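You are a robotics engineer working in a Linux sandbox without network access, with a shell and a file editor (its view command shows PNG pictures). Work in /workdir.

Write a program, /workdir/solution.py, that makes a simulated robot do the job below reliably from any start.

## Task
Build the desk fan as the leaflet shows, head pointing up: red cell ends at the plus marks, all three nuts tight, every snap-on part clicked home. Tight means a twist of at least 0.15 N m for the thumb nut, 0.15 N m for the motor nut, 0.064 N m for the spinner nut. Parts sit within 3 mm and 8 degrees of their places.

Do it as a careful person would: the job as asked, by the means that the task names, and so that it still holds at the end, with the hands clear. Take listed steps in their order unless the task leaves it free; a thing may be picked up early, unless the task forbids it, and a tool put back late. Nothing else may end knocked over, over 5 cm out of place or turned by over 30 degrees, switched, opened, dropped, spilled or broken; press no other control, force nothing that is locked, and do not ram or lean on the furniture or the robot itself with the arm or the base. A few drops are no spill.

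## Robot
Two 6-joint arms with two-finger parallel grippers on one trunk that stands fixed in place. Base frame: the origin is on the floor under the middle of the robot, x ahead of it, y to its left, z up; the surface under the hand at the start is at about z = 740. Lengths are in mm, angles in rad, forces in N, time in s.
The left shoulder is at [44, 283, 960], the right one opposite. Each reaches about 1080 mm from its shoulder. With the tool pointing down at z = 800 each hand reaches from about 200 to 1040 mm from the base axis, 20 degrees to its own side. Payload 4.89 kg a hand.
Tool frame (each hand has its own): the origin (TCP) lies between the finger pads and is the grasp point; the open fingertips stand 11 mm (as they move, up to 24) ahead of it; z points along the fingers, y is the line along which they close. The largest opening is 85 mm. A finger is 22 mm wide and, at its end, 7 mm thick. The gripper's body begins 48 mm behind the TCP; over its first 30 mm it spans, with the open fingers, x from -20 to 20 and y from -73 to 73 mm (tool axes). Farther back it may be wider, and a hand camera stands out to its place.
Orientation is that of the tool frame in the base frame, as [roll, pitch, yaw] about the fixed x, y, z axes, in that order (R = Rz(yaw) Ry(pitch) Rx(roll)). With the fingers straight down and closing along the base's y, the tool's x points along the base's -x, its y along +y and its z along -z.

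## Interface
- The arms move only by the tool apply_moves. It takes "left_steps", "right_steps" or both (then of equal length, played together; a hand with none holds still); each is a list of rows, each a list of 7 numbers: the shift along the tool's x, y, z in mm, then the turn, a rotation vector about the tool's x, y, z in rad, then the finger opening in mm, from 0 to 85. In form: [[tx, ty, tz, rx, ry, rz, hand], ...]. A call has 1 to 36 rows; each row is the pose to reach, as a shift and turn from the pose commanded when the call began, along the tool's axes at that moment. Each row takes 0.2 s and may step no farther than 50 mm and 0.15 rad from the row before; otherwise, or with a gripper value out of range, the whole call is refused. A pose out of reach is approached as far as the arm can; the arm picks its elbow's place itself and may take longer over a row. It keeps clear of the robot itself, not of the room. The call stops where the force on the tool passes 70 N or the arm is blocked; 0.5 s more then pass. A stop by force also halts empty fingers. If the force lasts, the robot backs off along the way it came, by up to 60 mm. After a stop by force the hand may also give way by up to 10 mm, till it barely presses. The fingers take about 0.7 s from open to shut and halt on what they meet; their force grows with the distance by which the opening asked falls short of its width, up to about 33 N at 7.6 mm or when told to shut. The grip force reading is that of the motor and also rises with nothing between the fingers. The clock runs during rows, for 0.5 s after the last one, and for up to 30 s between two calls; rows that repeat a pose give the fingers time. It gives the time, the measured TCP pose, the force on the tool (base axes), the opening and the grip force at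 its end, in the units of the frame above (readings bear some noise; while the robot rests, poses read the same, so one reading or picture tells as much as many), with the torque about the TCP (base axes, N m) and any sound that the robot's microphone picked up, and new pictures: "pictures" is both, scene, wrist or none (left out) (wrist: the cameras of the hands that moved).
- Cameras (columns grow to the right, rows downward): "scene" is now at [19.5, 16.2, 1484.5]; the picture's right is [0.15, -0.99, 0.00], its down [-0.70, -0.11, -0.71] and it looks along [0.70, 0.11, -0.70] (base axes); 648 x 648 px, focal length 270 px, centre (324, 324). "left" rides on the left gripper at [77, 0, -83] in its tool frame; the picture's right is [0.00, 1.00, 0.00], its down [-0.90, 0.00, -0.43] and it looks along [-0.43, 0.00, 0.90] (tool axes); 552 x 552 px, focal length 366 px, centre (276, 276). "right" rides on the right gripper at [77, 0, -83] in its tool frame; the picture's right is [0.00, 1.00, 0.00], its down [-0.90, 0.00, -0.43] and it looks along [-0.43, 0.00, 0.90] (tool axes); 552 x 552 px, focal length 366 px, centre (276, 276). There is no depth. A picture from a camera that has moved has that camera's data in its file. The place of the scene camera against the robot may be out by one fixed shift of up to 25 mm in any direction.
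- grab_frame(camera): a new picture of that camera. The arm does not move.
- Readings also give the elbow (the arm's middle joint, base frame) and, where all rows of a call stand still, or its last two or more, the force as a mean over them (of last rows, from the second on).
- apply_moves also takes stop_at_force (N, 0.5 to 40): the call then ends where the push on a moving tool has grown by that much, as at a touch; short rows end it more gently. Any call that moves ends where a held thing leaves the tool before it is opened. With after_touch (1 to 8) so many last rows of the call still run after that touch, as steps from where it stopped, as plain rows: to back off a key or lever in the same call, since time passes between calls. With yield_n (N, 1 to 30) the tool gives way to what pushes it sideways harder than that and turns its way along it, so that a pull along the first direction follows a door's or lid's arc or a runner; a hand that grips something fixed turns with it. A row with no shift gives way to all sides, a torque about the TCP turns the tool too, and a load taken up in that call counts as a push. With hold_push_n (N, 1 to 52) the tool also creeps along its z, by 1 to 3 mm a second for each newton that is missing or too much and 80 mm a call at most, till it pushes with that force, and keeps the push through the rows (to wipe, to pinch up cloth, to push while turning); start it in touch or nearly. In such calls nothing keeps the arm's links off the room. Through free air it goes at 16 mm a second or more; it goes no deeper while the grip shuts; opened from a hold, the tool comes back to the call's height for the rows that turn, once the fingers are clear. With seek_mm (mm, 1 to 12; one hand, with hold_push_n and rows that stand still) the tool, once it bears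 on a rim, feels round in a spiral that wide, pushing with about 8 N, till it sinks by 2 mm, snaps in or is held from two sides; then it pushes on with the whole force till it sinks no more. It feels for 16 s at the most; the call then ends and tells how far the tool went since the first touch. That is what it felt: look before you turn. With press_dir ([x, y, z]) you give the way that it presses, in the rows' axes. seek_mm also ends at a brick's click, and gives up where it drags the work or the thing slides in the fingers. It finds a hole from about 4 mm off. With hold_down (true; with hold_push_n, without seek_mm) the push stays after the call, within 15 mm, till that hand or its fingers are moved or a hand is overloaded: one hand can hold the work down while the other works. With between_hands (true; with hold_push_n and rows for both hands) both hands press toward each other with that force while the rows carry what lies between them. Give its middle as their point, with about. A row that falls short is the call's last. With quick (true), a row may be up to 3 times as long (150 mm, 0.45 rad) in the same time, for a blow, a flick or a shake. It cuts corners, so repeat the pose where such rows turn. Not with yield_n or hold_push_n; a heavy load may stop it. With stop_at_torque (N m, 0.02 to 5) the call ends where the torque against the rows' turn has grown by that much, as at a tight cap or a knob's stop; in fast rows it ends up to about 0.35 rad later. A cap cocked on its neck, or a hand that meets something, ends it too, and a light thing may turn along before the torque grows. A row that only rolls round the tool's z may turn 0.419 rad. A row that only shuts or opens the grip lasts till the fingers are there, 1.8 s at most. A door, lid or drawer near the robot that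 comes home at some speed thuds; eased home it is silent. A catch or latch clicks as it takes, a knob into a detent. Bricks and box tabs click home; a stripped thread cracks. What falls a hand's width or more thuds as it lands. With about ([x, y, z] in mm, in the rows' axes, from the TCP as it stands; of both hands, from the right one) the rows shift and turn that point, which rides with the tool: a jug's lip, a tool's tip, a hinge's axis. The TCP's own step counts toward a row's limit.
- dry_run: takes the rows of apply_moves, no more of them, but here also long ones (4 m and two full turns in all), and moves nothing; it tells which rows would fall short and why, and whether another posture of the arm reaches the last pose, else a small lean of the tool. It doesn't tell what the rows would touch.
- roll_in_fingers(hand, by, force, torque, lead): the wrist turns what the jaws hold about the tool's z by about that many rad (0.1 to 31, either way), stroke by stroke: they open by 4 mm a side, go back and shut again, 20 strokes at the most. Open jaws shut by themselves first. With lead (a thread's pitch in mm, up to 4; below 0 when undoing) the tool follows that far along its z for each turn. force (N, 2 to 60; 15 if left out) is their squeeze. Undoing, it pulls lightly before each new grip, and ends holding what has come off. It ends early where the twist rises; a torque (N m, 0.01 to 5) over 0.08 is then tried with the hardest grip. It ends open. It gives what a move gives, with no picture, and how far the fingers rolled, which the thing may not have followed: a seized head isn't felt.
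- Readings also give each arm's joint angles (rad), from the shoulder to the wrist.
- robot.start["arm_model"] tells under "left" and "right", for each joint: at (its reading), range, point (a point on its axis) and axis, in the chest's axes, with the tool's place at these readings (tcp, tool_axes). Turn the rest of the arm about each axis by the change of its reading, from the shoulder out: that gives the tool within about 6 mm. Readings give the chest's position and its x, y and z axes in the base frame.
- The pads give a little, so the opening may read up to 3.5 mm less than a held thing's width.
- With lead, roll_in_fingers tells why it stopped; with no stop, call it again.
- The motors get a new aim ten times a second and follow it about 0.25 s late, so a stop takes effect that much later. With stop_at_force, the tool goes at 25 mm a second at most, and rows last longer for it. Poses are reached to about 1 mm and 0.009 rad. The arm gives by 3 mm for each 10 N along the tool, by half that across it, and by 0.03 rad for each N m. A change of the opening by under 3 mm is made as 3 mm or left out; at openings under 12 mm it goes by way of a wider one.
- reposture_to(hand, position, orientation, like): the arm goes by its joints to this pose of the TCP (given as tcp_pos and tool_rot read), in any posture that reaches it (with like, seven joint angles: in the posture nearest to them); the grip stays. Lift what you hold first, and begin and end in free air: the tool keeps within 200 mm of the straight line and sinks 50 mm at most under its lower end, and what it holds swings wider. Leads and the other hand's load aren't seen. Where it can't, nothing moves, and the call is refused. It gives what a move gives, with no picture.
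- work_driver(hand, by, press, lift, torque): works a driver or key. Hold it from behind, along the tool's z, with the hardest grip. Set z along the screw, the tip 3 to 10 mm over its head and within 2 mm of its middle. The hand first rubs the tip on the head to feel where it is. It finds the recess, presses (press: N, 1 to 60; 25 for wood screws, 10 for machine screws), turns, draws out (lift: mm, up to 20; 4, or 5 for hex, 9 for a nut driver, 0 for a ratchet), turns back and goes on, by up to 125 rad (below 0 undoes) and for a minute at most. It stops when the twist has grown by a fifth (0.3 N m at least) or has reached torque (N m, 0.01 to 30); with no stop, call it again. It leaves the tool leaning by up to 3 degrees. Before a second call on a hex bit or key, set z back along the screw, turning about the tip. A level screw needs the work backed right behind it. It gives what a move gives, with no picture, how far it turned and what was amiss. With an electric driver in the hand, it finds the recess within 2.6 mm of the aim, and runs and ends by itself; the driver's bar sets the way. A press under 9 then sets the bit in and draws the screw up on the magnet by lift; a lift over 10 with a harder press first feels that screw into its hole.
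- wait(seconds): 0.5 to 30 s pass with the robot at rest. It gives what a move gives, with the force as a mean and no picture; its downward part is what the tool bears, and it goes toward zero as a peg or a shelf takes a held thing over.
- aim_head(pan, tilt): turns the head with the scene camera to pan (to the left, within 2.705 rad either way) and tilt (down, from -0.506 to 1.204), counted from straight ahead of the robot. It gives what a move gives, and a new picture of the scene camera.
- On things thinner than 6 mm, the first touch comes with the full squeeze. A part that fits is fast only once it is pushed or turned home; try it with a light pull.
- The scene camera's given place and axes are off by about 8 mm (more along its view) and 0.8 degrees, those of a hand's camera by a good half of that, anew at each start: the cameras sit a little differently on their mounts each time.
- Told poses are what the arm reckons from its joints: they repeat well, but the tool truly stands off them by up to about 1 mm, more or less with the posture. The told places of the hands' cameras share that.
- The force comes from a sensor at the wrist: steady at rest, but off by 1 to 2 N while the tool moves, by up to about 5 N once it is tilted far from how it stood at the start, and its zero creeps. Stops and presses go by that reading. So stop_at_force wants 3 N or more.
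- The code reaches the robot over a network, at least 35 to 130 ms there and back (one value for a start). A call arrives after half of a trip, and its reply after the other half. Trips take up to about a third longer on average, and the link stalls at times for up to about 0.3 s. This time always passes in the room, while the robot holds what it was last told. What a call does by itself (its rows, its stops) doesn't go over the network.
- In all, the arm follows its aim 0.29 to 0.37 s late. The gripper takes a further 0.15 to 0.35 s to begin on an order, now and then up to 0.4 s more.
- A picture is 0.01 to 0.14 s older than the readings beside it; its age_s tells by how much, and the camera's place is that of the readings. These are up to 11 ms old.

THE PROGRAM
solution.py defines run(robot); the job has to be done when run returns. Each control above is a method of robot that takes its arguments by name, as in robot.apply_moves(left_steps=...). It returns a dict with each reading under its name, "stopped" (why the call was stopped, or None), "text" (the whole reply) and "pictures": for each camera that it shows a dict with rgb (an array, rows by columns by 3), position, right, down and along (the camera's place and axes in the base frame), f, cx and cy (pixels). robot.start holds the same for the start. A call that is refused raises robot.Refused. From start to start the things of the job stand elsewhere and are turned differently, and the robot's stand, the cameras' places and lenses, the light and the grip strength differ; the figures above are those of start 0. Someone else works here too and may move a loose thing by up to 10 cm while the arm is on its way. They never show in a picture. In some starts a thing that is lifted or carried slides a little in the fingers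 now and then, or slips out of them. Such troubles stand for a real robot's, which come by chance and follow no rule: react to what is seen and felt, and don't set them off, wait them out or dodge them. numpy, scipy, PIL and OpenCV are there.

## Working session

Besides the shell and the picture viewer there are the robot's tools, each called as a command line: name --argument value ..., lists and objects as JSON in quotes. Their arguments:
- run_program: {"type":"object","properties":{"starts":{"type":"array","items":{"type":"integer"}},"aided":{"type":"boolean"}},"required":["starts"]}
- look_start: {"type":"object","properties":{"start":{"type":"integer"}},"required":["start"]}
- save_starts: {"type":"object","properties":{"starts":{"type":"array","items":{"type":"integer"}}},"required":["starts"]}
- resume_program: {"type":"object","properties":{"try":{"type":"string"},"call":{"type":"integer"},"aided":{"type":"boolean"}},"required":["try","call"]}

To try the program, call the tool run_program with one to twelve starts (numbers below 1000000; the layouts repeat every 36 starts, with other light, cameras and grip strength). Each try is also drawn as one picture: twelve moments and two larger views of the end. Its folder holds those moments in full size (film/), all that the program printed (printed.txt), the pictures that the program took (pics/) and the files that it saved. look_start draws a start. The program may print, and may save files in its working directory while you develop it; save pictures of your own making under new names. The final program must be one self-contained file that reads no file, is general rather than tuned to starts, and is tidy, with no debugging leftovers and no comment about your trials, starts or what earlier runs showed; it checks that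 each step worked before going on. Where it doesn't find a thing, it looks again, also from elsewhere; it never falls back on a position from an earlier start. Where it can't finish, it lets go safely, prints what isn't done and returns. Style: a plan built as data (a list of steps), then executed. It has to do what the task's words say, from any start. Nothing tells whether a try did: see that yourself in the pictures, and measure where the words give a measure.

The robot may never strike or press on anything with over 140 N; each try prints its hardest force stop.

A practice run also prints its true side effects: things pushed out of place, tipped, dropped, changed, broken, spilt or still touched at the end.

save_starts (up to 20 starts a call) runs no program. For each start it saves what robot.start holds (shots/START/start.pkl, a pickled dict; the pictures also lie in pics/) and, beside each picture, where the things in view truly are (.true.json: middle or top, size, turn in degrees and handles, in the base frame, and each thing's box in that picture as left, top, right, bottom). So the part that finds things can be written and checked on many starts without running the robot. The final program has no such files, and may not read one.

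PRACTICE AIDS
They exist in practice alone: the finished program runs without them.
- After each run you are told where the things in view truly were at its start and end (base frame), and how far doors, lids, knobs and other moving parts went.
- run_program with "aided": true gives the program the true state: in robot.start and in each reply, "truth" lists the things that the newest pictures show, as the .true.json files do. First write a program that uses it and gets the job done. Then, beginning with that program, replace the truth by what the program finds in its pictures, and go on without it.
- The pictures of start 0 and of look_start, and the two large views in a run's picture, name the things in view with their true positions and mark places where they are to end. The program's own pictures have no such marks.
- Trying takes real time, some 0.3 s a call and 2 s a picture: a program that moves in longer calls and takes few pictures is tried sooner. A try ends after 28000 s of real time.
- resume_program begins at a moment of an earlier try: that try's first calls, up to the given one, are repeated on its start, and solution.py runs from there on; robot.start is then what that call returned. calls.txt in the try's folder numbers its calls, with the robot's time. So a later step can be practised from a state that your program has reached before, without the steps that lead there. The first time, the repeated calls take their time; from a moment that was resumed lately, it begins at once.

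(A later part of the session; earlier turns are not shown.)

View /workdir/view/c.png

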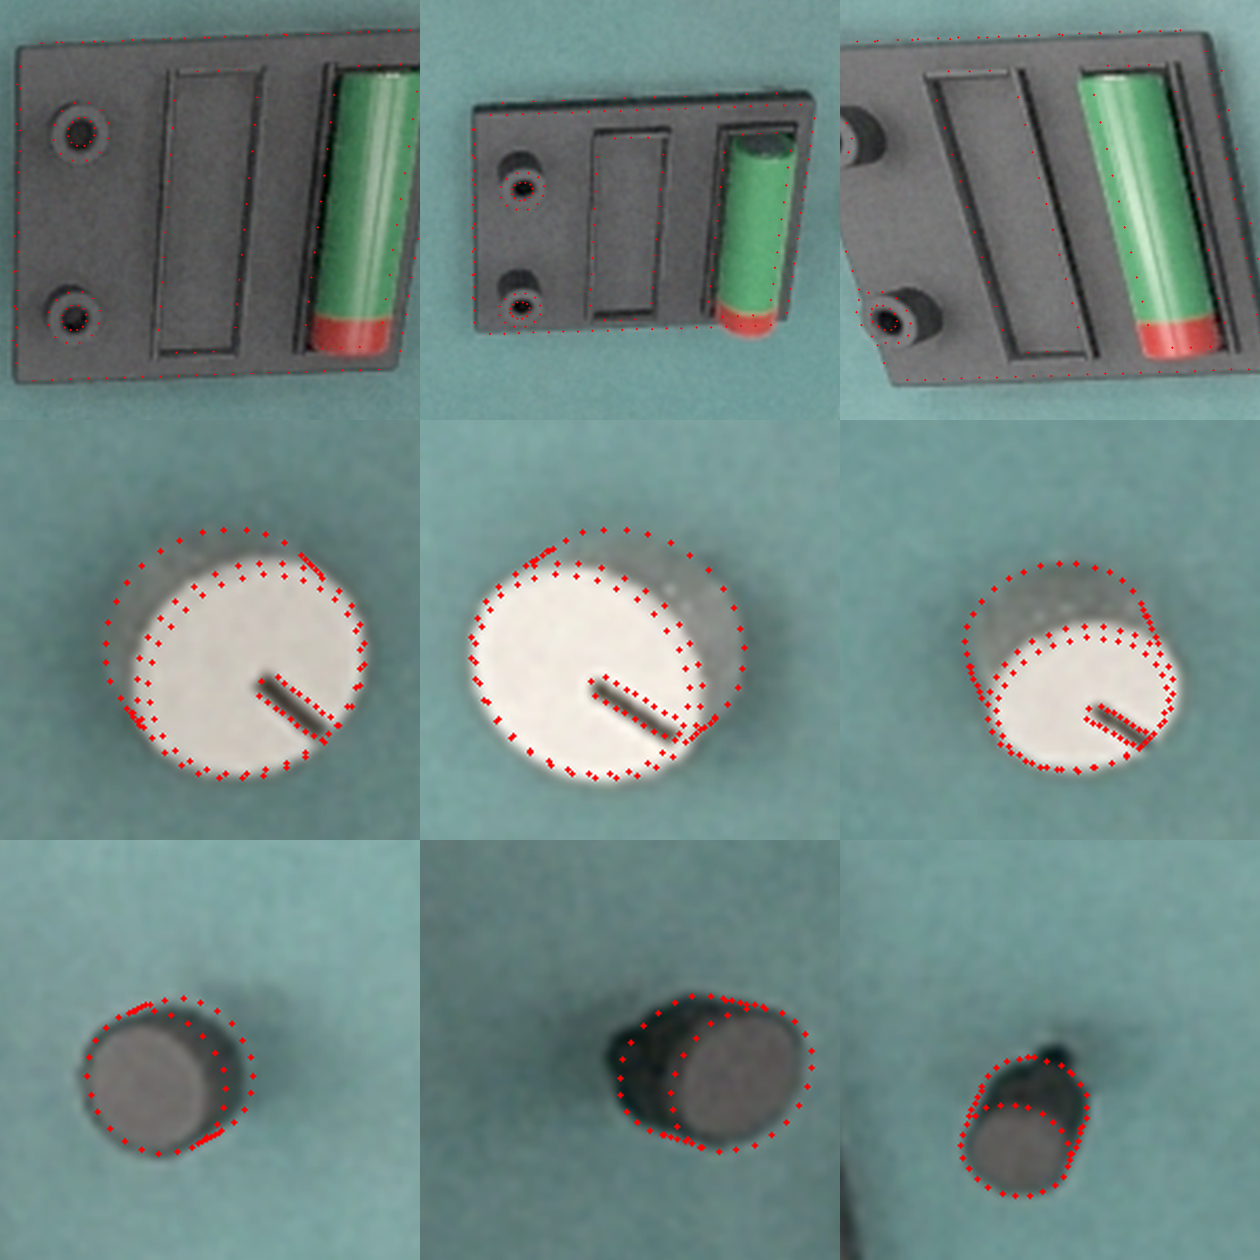

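```bash
cd /workdir; ls -la . src dev; wc -l src/*
```

```text
.:
total 100
drwxr-xr-x 10 agent agent  4096 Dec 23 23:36 .
drwxr-xr-x 22 root  root   4096 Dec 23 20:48 ..
drwxr-xr-x  2 agent agent  4096 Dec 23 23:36 __pycache__
drwxr-xr-x  3 agent agent  4096 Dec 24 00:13 dev
drwxr-xr-x  2 agent agent  4096 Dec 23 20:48 pics
drwxr-xr-x 22 agent agent  4096 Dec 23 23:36 runs
drwxr-xr-x 22 agent agent  4096 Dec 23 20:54 shots
-rw-r--r--  1 agent agent 50448 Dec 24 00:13 solution.py
drwxr-xr-x  3 agent agent  4096 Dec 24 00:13 src
drwxr-xr-x  3 agent agent  4096 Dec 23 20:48 start0
drwxr-xr-x  2 agent agent  4096 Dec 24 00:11 view

dev:
total 236
drwxr-xr-x  3 agent agent  4096 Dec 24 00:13 .
drwxr-xr-x 10 agent agent  4096 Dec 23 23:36 ..
drwxr-xr-x  2 agent agent  4096 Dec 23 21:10 __pycache__
-rw-r--r--  1 agent agent  2642 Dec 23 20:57 base.py
-rwxr-xr-x  1 agent agent   161 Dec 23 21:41 build.sh
-rw-r--r--  1 agent agent  1184 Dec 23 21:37 data3.py
-rw-r--r--  1 agent agent  2051 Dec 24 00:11 dv.py
-rw-r--r--  1 agent agent  9989 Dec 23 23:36 e1.py
-rw-r--r--  1 agent agent 50448 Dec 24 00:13 fan.py
-rw-r--r--  1 agent agent  3722 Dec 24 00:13 found0.pkl
-rw-r--r--  1 agent agent  2057 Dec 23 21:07 m1.py
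-rw-r--r--  1 agent agent  1837 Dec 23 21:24 m2.py
-rw-r--r--  1 agent agent  1080 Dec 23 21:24 m3.py
-rw-r--r--  1 agent agent   559 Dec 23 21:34 m4.py
-rw-r--r--  1 agent agent  5073 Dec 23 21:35 m5.py
-rw-r--r--  1 agent agent  3367 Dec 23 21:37 m6.py
-rw-r--r--  1 agent agent  1702 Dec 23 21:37 m7.py
-rw-r--r--  1 agent agent  8226 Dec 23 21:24 meas.py
-rw-r--r--  1 agent agent   768 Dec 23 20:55 mont.py
-rw-r--r--  1 agent agent  1162 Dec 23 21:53 r1.py
-rw-r--r--  1 agent agent  1627 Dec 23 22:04 r2.py
-rw-r--r--  1 agent agent   657 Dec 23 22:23 r3.py
-rw-r--r--  1 agent agent  6865 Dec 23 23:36 r4.py
-rw-r--r--  1 agent agent   510 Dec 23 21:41 t1.py
-rw-r--r--  1 agent agent  1522 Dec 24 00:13 t2.py
-rw-r--r--  1 agent agent 16854 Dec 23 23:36 tmp.py
-rw-r--r--  1 agent agent 28420 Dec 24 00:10 truth9.pkl
-rw-r--r--  1 agent agent   449 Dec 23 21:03 v1.py
-rw-r--r--  1 agent agent   331 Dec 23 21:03 v2.py
-rwxr-xr-x  1 agent agent    80 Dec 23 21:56 x.sh
-rw-r--r--  1 agent agent  3242 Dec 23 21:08 xb.py

src:
total 72
drwxr-xr-x  3 agent agent  4096 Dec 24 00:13 .
drwxr-xr-x 10 agent agent  4096 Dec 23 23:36 ..
drwxr-xr-x  2 agent agent  4096 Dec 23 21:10 __pycache__
-rw-r--r--  1 agent agent  7261 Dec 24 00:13 a_geom.py
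-rw-r--r--  1 agent agent  9176 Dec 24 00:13 b_shapes.py
-rw-r--r--  1 agent agent 14069 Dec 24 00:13 c_fit.py
-rw-r--r--  1 agent agent  5843 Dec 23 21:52 d_arm.py
-rw-r--r--  1 agent agent  5989 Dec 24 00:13 e_kinds.py
-rw-r--r--  1 agent agent  8110 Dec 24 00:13 f_find.py
      0 src/__pycache__
    186 src/a_geom.py
    213 src/b_shapes.py
    269 src/c_fit.py
    139 src/d_arm.py
    124 src/e_kinds.py
    143 src/f_find.py
   1074 totalwc: src/__pycache__: Is a directory
```

```bash
cd /workdir; cat src/a_geom.py src/b_shapes.py
```

```text
"""Builds the desk fan of the leaflet with two arms, by model-based vision and touch."""
import copy
import math
from dataclasses import dataclass
from functools import cached_property, reduce

import cv2
import numpy as np
from scipy import ndimage
from scipy.spatial.transform import Rotation

TABLE_Z = 740.0
HANDS = ("left", "right")
UP = np.array([0.0, 0.0, 1.0])


# --------------------------------------------------------------------------- frames

def frame(position=(0, 0, 0), rotation=None):
    """A 4 x 4 pose."""
    pose = np.eye(4)
    pose[:3, 3] = position
    if rotation is not None:
        pose[:3, :3] = rotation
    return pose


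def rot(vector):
    return cv2.Rodrigues(np.asarray(vector, float))[0]


def rotvec(matrix):
    return Rotation.from_matrix(matrix[:3, :3]).as_rotvec()


def upright(x=0.0, y=0.0, z=0.0, yaw=0.0):
    return frame((x, y, z), rot((0, 0, yaw)))


def turned(x=0.0, y=0.0, z=0.0):
    return frame(rotation=rot((x, y, z)))


def inv(pose):
    return frame(-pose[:3, :3].T @ pose[:3, 3], pose[:3, :3].T)


def apply(pose, points):
    return np.asarray(points, float) @ pose[:3, :3].T + pose[:3, 3]


def shifted(pose, by):
    """The pose moved along the axes of the frame that it is given in."""
    return frame(pose[:3, 3] + by, pose[:3, :3])


def nudged(pose, step):
    """The pose moved and turned about its own origin, along the outer frame's axes."""
    return frame(pose[:3, 3] + step[:3], rot(step[3:]) @ pose[:3, :3])


def yaw_of(pose):
    return math.atan2(pose[1, 0], pose[0, 0])


def tilt_of(pose):
    return math.acos(np.clip(pose[2, 2], -1, 1))


def wrap(angle, period=2 * math.pi):
    return (angle + period / 2) % period - period / 2


def unit(vector):
    return np.asarray(vector, float) / np.linalg.norm(vector)


def gap(a, b):
    """Distance and angle between two poses."""
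    return np.linalg.norm(a[:3, 3] - b[:3, 3]), np.linalg.norm(rotvec(inv(a) @ b))


# --------------------------------------------------------------------------- shapes

class Shape:
    """A thing's sharp edges and round outlines, for fitting, and its solids, for hiding and clearance."""

    def __init__(self, laid=None):
        self.laid = np.eye(4) if laid is None else laid
        self.unlaid = inv(self.laid)
        self.points, self.tangents = np.zeros((0, 3)), np.zeros((0, 3))
        self.outlines = np.zeros((0, 4))
        self.tubes, self.boxes = np.zeros((0, 6)), np.zeros((0, 6))

    def _edge(self, points, tangents):
        self.points = np.vstack([self.points, points])
        self.tangents = np.vstack([self.tangents, tangents])
        return self

    def circle(self, r, z, x=0.0, y=0.0, n=48, span=(0.0, 2 * math.pi)):
        a = span[0] + (np.arange(n) + 0.5) / n * (span[1] - span[0])
        return self._edge(np.c_[x + r * np.cos(a), y + r * np.sin(a), np.full(n, z)],
                          np.c_[-np.sin(a), np.cos(a), np.zeros(n)])

    def line(self, a, b, n=8):
        a, b = np.array(a, float), np.array(b, float)
        t = (np.arange(n)[:, None] + 1.0) / (n + 1)
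        return self._edge(a + t * (b - a), np.tile(unit(b - a), (n, 1)))

    def rect(self, x0, x1, y0, y1, z, nx=8, ny=8):
        for y in (y0, y1):
            self.line((x0, y, z), (x1, y, z), nx)
        for x in (x0, x1):
            self.line((x, y0, z), (x, y1, z), ny)
        return self

    def outline(self, r, z0, z1, x=0.0, y=0.0, n=6):
        """The two sides of an upright cylinder, which depend on where it is seen from."""
        z = z0 + (np.arange(n) + 1.0) / (n + 1) * (z1 - z0)
        self.outlines = np.vstack([self.outlines, np.c_[np.full(n, x), np.full(n, y), z, np.full(n, r)]])
        return self

    def tube(self, r_in, r_out, z0, z1, x=0.0, y=0.0):
        self.tubes = np.vstack([self.tubes, [x, y, r_in, r_out, z0, z1]])
        return self

    def box(self, x0, x1, y0, y1, z0, z1):
        self.boxes = np.vstack([self.boxes, [min(x0, x1), min(y0, y1), z0, max(x0, x1), max(y0, y1), z1]])
        return self

    def edges(self, eye):
        """Edge points and their directions as seen from the eye (all in the thing's own frame)."""
        eye = apply(self.unlaid, eye)
        points, tangents = [self.points], [self.tangents]
        if len(self.outlines):
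            centre, r = self.outlines[:, :3], self.outlines[:, 3]
            towards = eye[:2] - centre[:, :2]
            heading = np.arctan2(towards[:, 1], towards[:, 0])
            spread = np.arccos(np.clip(r / np.maximum(np.hypot(*towards.T), 1e-6), 0, 1))
            for a in (heading + spread, heading - spread):
                points.append(centre + np.c_[r * np.cos(a), r * np.sin(a), 0 * a])
                tangents.append(np.tile(UP, (len(a), 1)))
        return apply(self.laid, np.vstack(points)), np.vstack(tangents) @ self.laid[:3, :3].T

    def hides(self, points, eye, grow):
        """Which points the solids, grown by so much, hide from the eye."""
        points = apply(self.unlaid, points)
        ray = apply(self.unlaid, eye) - points
        ray[np.abs(ray) < 1e-9] = 1e-9
        hidden = np.zeros(len(points), bool)
        if len(self.boxes):
            a = (self.boxes[:, None, :3] - grow - points) / ray
            b = (self.boxes[:, None, 3:] + grow - points) / ray
            enter, leave = np.minimum(a, b).max(2), np.maximum(a, b).min(2)
            hidden |= (np.maximum(enter, 0) < np.minimum(leave, 1)).any(0)
        if len(self.tubes):
            x, y, r_in, r_out, z0, z1 = self.tubes.T[:, :, None]
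            px, py = points[:, 0] - x, points[:, 1] - y
            flat = ray[:, 0] ** 2 + ray[:, 1] ** 2
            nearest = -(px * ray[:, 0] + py * ray[:, 1]) / flat
            miss = px ** 2 + py ** 2 - nearest ** 2 * flat
            outer = np.sqrt(np.maximum((r_out + grow) ** 2 - miss, 0) / flat)
            bore = np.where(r_in > 0, np.maximum(r_in - grow, 0), 0)
            inner = np.sqrt(np.maximum(bore ** 2 - miss, 0) / flat)
            a, b = (z0 - grow - points[:, 2]) / ray[:, 2], (z1 + grow - points[:, 2]) / ray[:, 2]
            enter = np.maximum(np.maximum(np.minimum(a, b), nearest - outer), 0)
            leave = np.minimum(np.minimum(np.maximum(a, b), nearest + outer), 1)
            hidden |= ((enter < leave) & ((enter < nearest - inner) | (leave > nearest + inner))).any(0)
        return hidden

    def distance(self, points):
        """How far each point is from the solids; negative inside."""
        points = apply(self.unlaid, points)
        best = np.full(len(points), np.inf)
        if len(self.boxes):
            q = np.maximum(self.boxes[:, None, :3] - points, points - self.boxes[:, None, 3:])
            best = np.minimum(best, (np.linalg.norm(np.maximum(q, 0), axis=2) + np.minimum(q.max(2), 0)).min(0))
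        if len(self.tubes):
            x, y, r_in, r_out, z0, z1 = self.tubes.T[:, :, None]
            r = np.hypot(points[:, 0] - x, points[:, 1] - y)
            a = np.maximum(np.where(r_in > 0, r_in - r, -np.inf), r - r_out)
            b = np.maximum(z0 - points[:, 2], points[:, 2] - z1)
            outside = np.hypot(np.maximum(a, 0), np.maximum(b, 0))
            best = np.minimum(best, (outside + np.minimum(np.maximum(a, b), 0)).min(0))
        return best


# Each part's frame stands in the middle of its underside, z up. In the base's frame the ballast
# lies towards +y and the knob towards -y.

SIDES = (1, -1)


def base_shape():
    s = Shape().tube(67, 70, 0, 29.6).tube(0, 70, 0, 6).tube(0, 9.7, 0, 47.1).tube(0, 4, 0, 65)
    s.circle(70, 29.6, n=90).circle(68.1, 29.6, n=90).circle(70, 2.2, n=60)
    s.outline(9.65, 8, 47).outline(3.95, 47, 62).circle(9.65, 47.1, n=24)
    s.circle(18.85, 13.5, 0, 42).tube(16.6, 18.85, 0, 13.5, 0, 42)
    s.rect(-23.3, 23.3, -58.4, -27.5, 10.2)
    for g in SIDES:
        s.rect(g * 37 - 11.7, g * 37 + 11.7, -35.3, 35.3, 12.7, 5, 14)
        s.box(g * 25.3, g * 27.3, -35.3, 35.3, 0, 12.7).box(g * 46.7, g * 48.7, -35.3, 35.3, 0, 12.7)
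        for a in SIDES:
            for b in SIDES:
                s.line((g * 37 + a * 1.1, 24 + b, 6), (g * 37 + a * 1.1, 24 + 6 * b, 6), 3)
                s.line((g * 37 + b, 24 + a * 1.1, 6), (g * 37 + 6 * b, 24 + a * 1.1, 6), 3)
    return s


def ballast_shape():
    s = Shape().tube(0, 16, 0, 19).tube(0, 15, 0, 20)
    return s.circle(15, 20).circle(16, 19).outline(16, 0, 19).circle(16, 0.8, n=24)


def cell_shape():
    """It lies along x, the red end towards +x."""
    s = Shape(frame((0, 0, 9), rot((0, math.pi / 2, 0)))).tube(0, 9.1, -32.3, 32.3)
    return s.circle(8.9, -32.2, n=24).circle(8.9, 32.2, n=24).circle(9.1, 23.3, n=24).outline(9.15, -32, 32, n=16)


def board_shape():
    s = Shape().box(-20, 20, -12, 12, 0, 1.4).tube(0, 7.5, 0, 11.3).tube(0, 3, 0, 31).box(-18, -12, -2, 8, 0, 6.5)
    s.rect(-20.1, 20.1, -12.05, 12.05, 1.3, 12, 8).rect(-18, -12, -2, 8, 6.5, 3, 4)
    return s.circle(7.5, 11.3, n=24).outline(7.5, 2, 11, n=4).outline(2.95, 13, 30, n=8).circle(2.2, 31, n=10)


def deck_shape():
    s = Shape().tube(10.7, 69.5, 4, 7).tube(64, 66.5, 0, 4).tube(10.7, 21.9, 4, 16)
    s.circle(69.5, 7, n=90).circle(10.67, 16).circle(21.9, 16).circle(5.36, 7, 0, -43, n=24)
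    for g in SIDES:
        s.box(-12, 12, g * 15.5, g * 18.5, 16, 20.5)
    return s


def knob_shape():
    """Its mark points towards -y."""
    s = Shape().tube(0, 12, 0, 12.6).tube(0, 11, 0, 13.7)
    s.circle(11.05, 13.7, n=32).circle(12, 12.6, n=32).circle(12, 0.2, n=32).outline(12, 0, 9)
    return s.rect(-1.3, 1.3, -11, -1, 13.7, 1, 8)


def yoke_shape():
    s = Shape().box(-94, 94, -14.8, 14.8, 0, 7.4).circle(4.8, 7.4, n=20)
    for g in SIDES:
        s.line((-78, g * 14.8, 7.4), (78, g * 14.8, 7.4), 24).box(g * 78, g * 94, -16.5, 16.5, 0, 71)
        s.line((g * 94, -10.5, 71), (g * 94, 10.5, 71), 6).line((g * 78, -10.5, 71), (g * 78, 10.5, 71), 6)
        for e in SIDES:
            s.box(g * 78, g * 94, e * 10.5, e * 17, 71, 80.3).box(g * 78, g * 94, e * 12, e * 17, 71, 81.8)
            s.box(g * 78, g * 94, e * 17, e * 20, 71, 79)
            s.line((g * 78, e * 12, 81.8), (g * 94, e * 12, 81.8), 5)
            s.line((g * 81, e * 17, 81.8), (g * 91, e * 17, 81.8), 4)
            for x in (78.1, 94):
                s.line((g * x, e * 16.5, 8), (g * x, e * 16.5, 67), 10)
                s.line((g * x, e * 12, 81.8), (g * x, e * 20, 81.8), 3)
    return s


def thumb_nut_shape():
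    s = Shape().tube(4.3, 14.7, 5.5, 16.1).tube(4.3, 8.8, 0, 5.5)
    return s.circle(14.7, 16.1).circle(4.33, 16.1, n=20).circle(14.7, 5.5).outline(14.8, 5.5, 16)


def lug(s, side, bottom, top):
    s.box(-9, 9, side * 74, side * 91, bottom, top).circle(3.42, top, 0, side * 83.15, n=16)
    s.line((-9, side * 91.1, top), (9, side * 91.1, top), 6)
    for e in SIDES:
        s.line((e * 9, side * 75, top), (e * 9, side * 91, top), 6)


def motor_guard_shape():
    s = Shape().tube(72.2, 75.1, 32.4, 58).tube(17, 19.8, 0, 24.2).tube(0, 27, 0, 3)
    s.circle(75.15, 58, n=90).circle(72.2, 32.4, n=60).circle(19.85, 24.2, n=32).circle(17.75, 24.2, n=32)
    s.circle(27, 3.1, n=32)
    for r0, r1, z0, z1 in ((27, 42, 0, 7), (42, 55, 6, 15), (55, 66, 14, 24), (66, 73, 23, 32)):
        s.tube(r0, r1, z0, z1)
    for g in SIDES:
        lug(s, g, 50, 58)
        s.box(g * 74, g * 93.3, -10.1, 10.1, 37.5, 48.2).line((g * 93.3, -10, 48.2), (g * 93.3, 10, 48.2), 6)
        for e in SIDES:
            s.line((g * 78, e * 10.1, 48.2), (g * 93, e * 10.1, 48.2), 5)
    return s


def cap_shape():
    s = Shape().box(-7.5, 7.5, -20.2, 20.2, 9, 15.7)
    s.rect(-7.75, 7.75, -20.4, 20.4, 15.9, 5, 14).rect(-7.75, 7.75, -20.4, 20.4, 8.8, 5, 14)
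    for g in SIDES:
        s.box(-4.6, 4.6, g * 17.5, g * 20.6, 0, 9).line((-4.6, g * 20.6, 0), (4.6, g * 20.6, 0), 4)
        for e in SIDES:
            s.line((e * 4.6, g * 20.6, 0), (e * 4.6, g * 20.6, 8), 3)
    return s


def motor_shape():
    """Its flats face along y."""
    half, x = math.asin(12 / 16), math.sqrt(16 ** 2 - 12 ** 2)
    s = Shape().box(-x, x, -12, 12, 0, 29.8).box(-13.8, 13.8, -8, 8, 0, 29.8).box(-15.5, 15.5, -4, 4, 0, 29.8)
    s.tube(0, 5, 0, 33.6).tube(0, 3, 0, 67.8).circle(5, 33.6, n=16).outline(3, 37, 66, n=12).circle(2.2, 67.8, n=10)
    for z in (29.8, 4.7):
        for g in SIDES:
            middle = 0 if g > 0 else math.pi
            s.circle(16, z, n=10, span=(middle - half, middle + half)).line((-x, g * 12.05, z), (x, g * 12.05, z))
    return s


def motor_nut_shape():
    s = Shape().tube(9, 24.1, 14.3, 16.8).tube(20.5, 24.3, 0, 14.3)
    return s.circle(24.1, 16.8).circle(9.05, 16.8, n=32).circle(24.45, 0).outline(24.5, 0, 14)


BLADE = np.array([(15.6, -6.9, 1.9), (33.7, -16.2, 1.9), (47.3, -18.6, 1.9), (59.3, -11.3, 1.9), (65.1, 2.6, 3.8),
                  (65.3, 15.1, 6.7), (61.8, 25.7, 9.2), (55.8, 33.7, 11.3), (47.3, 37.4, 13.5), (39.3, 32.1, 13.4),
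                  (31.1, 20.6, 13.4), (21.4, 11.0, 13.4), (15.4, 7.2, 13.4)])


def rotor_shape():
    s = Shape().tube(3.4, 14, 0, 21.6).tube(14, 66, 0, 1.9).circle(14, 21.6, n=32).circle(3.45, 21.6, n=16)
    for k in range(5):
        corners = BLADE @ rot((0, 0, k * 2 * math.pi / 5)).T
        for a, b in zip(corners, corners[1:]):
            s.line(a, b, 2)
    return s


def spinner_nut_shape():
    s = Shape().tube(0, 12.6, 0, 11.8).tube(0, 9, 0, 14.8).tube(0, 4, 0, 16.5)
    return s.circle(12.7, 11.8, n=40).circle(12.7, 0, n=40).outline(12.8, 0, 12)


def domed_guard_shape():
    s = Shape().tube(72, 75.1, 4.1, 15.7).tube(69.5, 71.7, 0, 4.1).tube(15.4, 18.4, 29, 37.3).tube(0, 22, 26, 29.1)
    s.circle(75.1, 15.7, n=90).circle(75.1, 4.1, n=90).circle(22, 29.1, n=32)
    s.circle(18.43, 37.3, n=32).circle(15.4, 37.3, n=32).circle(15.4, 29.3, n=32)
    for r0, r1, z0, z1 in ((22, 45, 24, 28), (45, 60, 19, 24), (60, 70, 14, 18)):
        s.tube(r0, r1, z0, z1)
    for g in SIDES:
        lug(s, g, 4.1, 7.9)
    return s


def rivet_shape():
    s = Shape().tube(0, 6.5, 10.7, 20.7).tube(0, 2.75, 0, 10.7)
    return s.circle(6.47, 20.7, n=24).circle(6.47, 10.7, n=24).outline(6.47, 10.7, 20.7).outline(2.75, 1, 10)


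def plug_shape():
    s = Shape().tube(0, 19.1, 8.5, 15.2).tube(0, 17.6, 8.5, 16.8).tube(0, 15, 0, 8.5)
    s.circle(11.1, 16.8, n=32).circle(17.6, 16.8).circle(19.1, 15.2).circle(19.1, 8.55)
    return s.outline(19.1, 8.5, 15.2, n=3).circle(14.9, 0.5)


def tray_shape():
    s = Shape().box(-51.5, 51.5, -41.3, 41.3, 0, 8).rect(-51.5, 51.5, -41.3, 41.3, 8, 20, 16)
    s.rect(-51.5, 51.5, -41.3, 41.3, 0, 10, 8)
    for x in (-34, 4.5):
        s.rect(x - 10, x + 10, -34, 34, 12, 3, 10)
        for g in SIDES:
            s.box(x + g * 9.8, x + g * 11.5, -35, 35, 0, 12)
    for g in SIDES:
        s.tube(3.2, 6.6, 0, 21, 38.3, g * 22).circle(6.6, 21, 38.3, g * 22, 12).circle(3.2, 21, 38.3, g * 22, 12)
    return s


def leaflet_shape():
    """Its frame lies in the middle of its lower edge; it leans back towards +x."""
    s = Shape(turned(y=math.pi / 6)).box(0, 60, -213.5, 213.5, 0, 310).line((0, -213.5, 0), (0, 213.5, 0), 60)
    for g in SIDES:
        s.line((0, g * 213.5, 0), (0, g * 213.5, 120), 12)
    return s


def tip_of(opening):
    """How far the fingertips stand ahead of the TCP."""
    return math.sqrt(57.49 ** 2 - (opening / 2 - 5.5) ** 2) - 33.0


def finger_shape(opening):
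    """The gripper in the tool frame, as its own camera sees it."""
    tip, s = tip_of(opening), Shape().box(-25, 25, -45, 45, -140, -48)
    for g in SIDES:
        inner, outer = g * (opening / 2 + 0.1), g * (opening / 2 + 6.75)
        s.box(-11, 11, inner, outer, tip - 37.3, tip - 2).box(-9, 9, inner, outer, tip - 3, tip)
        s.box(-7, 7, inner, outer + g * 6, tip - 45, tip - 5)
        s.box(-19, 19, inner + g * 1.5, outer + g * 8, tip - 80, tip - 39)
        s.box(-14, 14, outer, outer + g * 26, tip - 90, tip - 44)
    return s


def pad_shape(opening):
    """The edges of the finger pads that stand out in the hand's picture."""
    tip, s = tip_of(opening), Shape()
    for g in SIDES:
        inner, outer = g * (opening / 2 + 0.1), g * (opening / 2 + 6.75)
        s.line((-11, inner, tip - 37), (-11, inner, tip - 5), 12).line((-6, inner, tip), (6, inner, tip), 6)
        s.line((10.4, inner, tip - 2.4), (10.4, outer, tip - 2.4), 5)
        s.line((11, inner + g * 1.4, tip - 37.3), (11, outer, tip - 37.3), 4)
        s.line((11, outer, tip - 37), (11, outer, tip - 5), 12)
    return s
```

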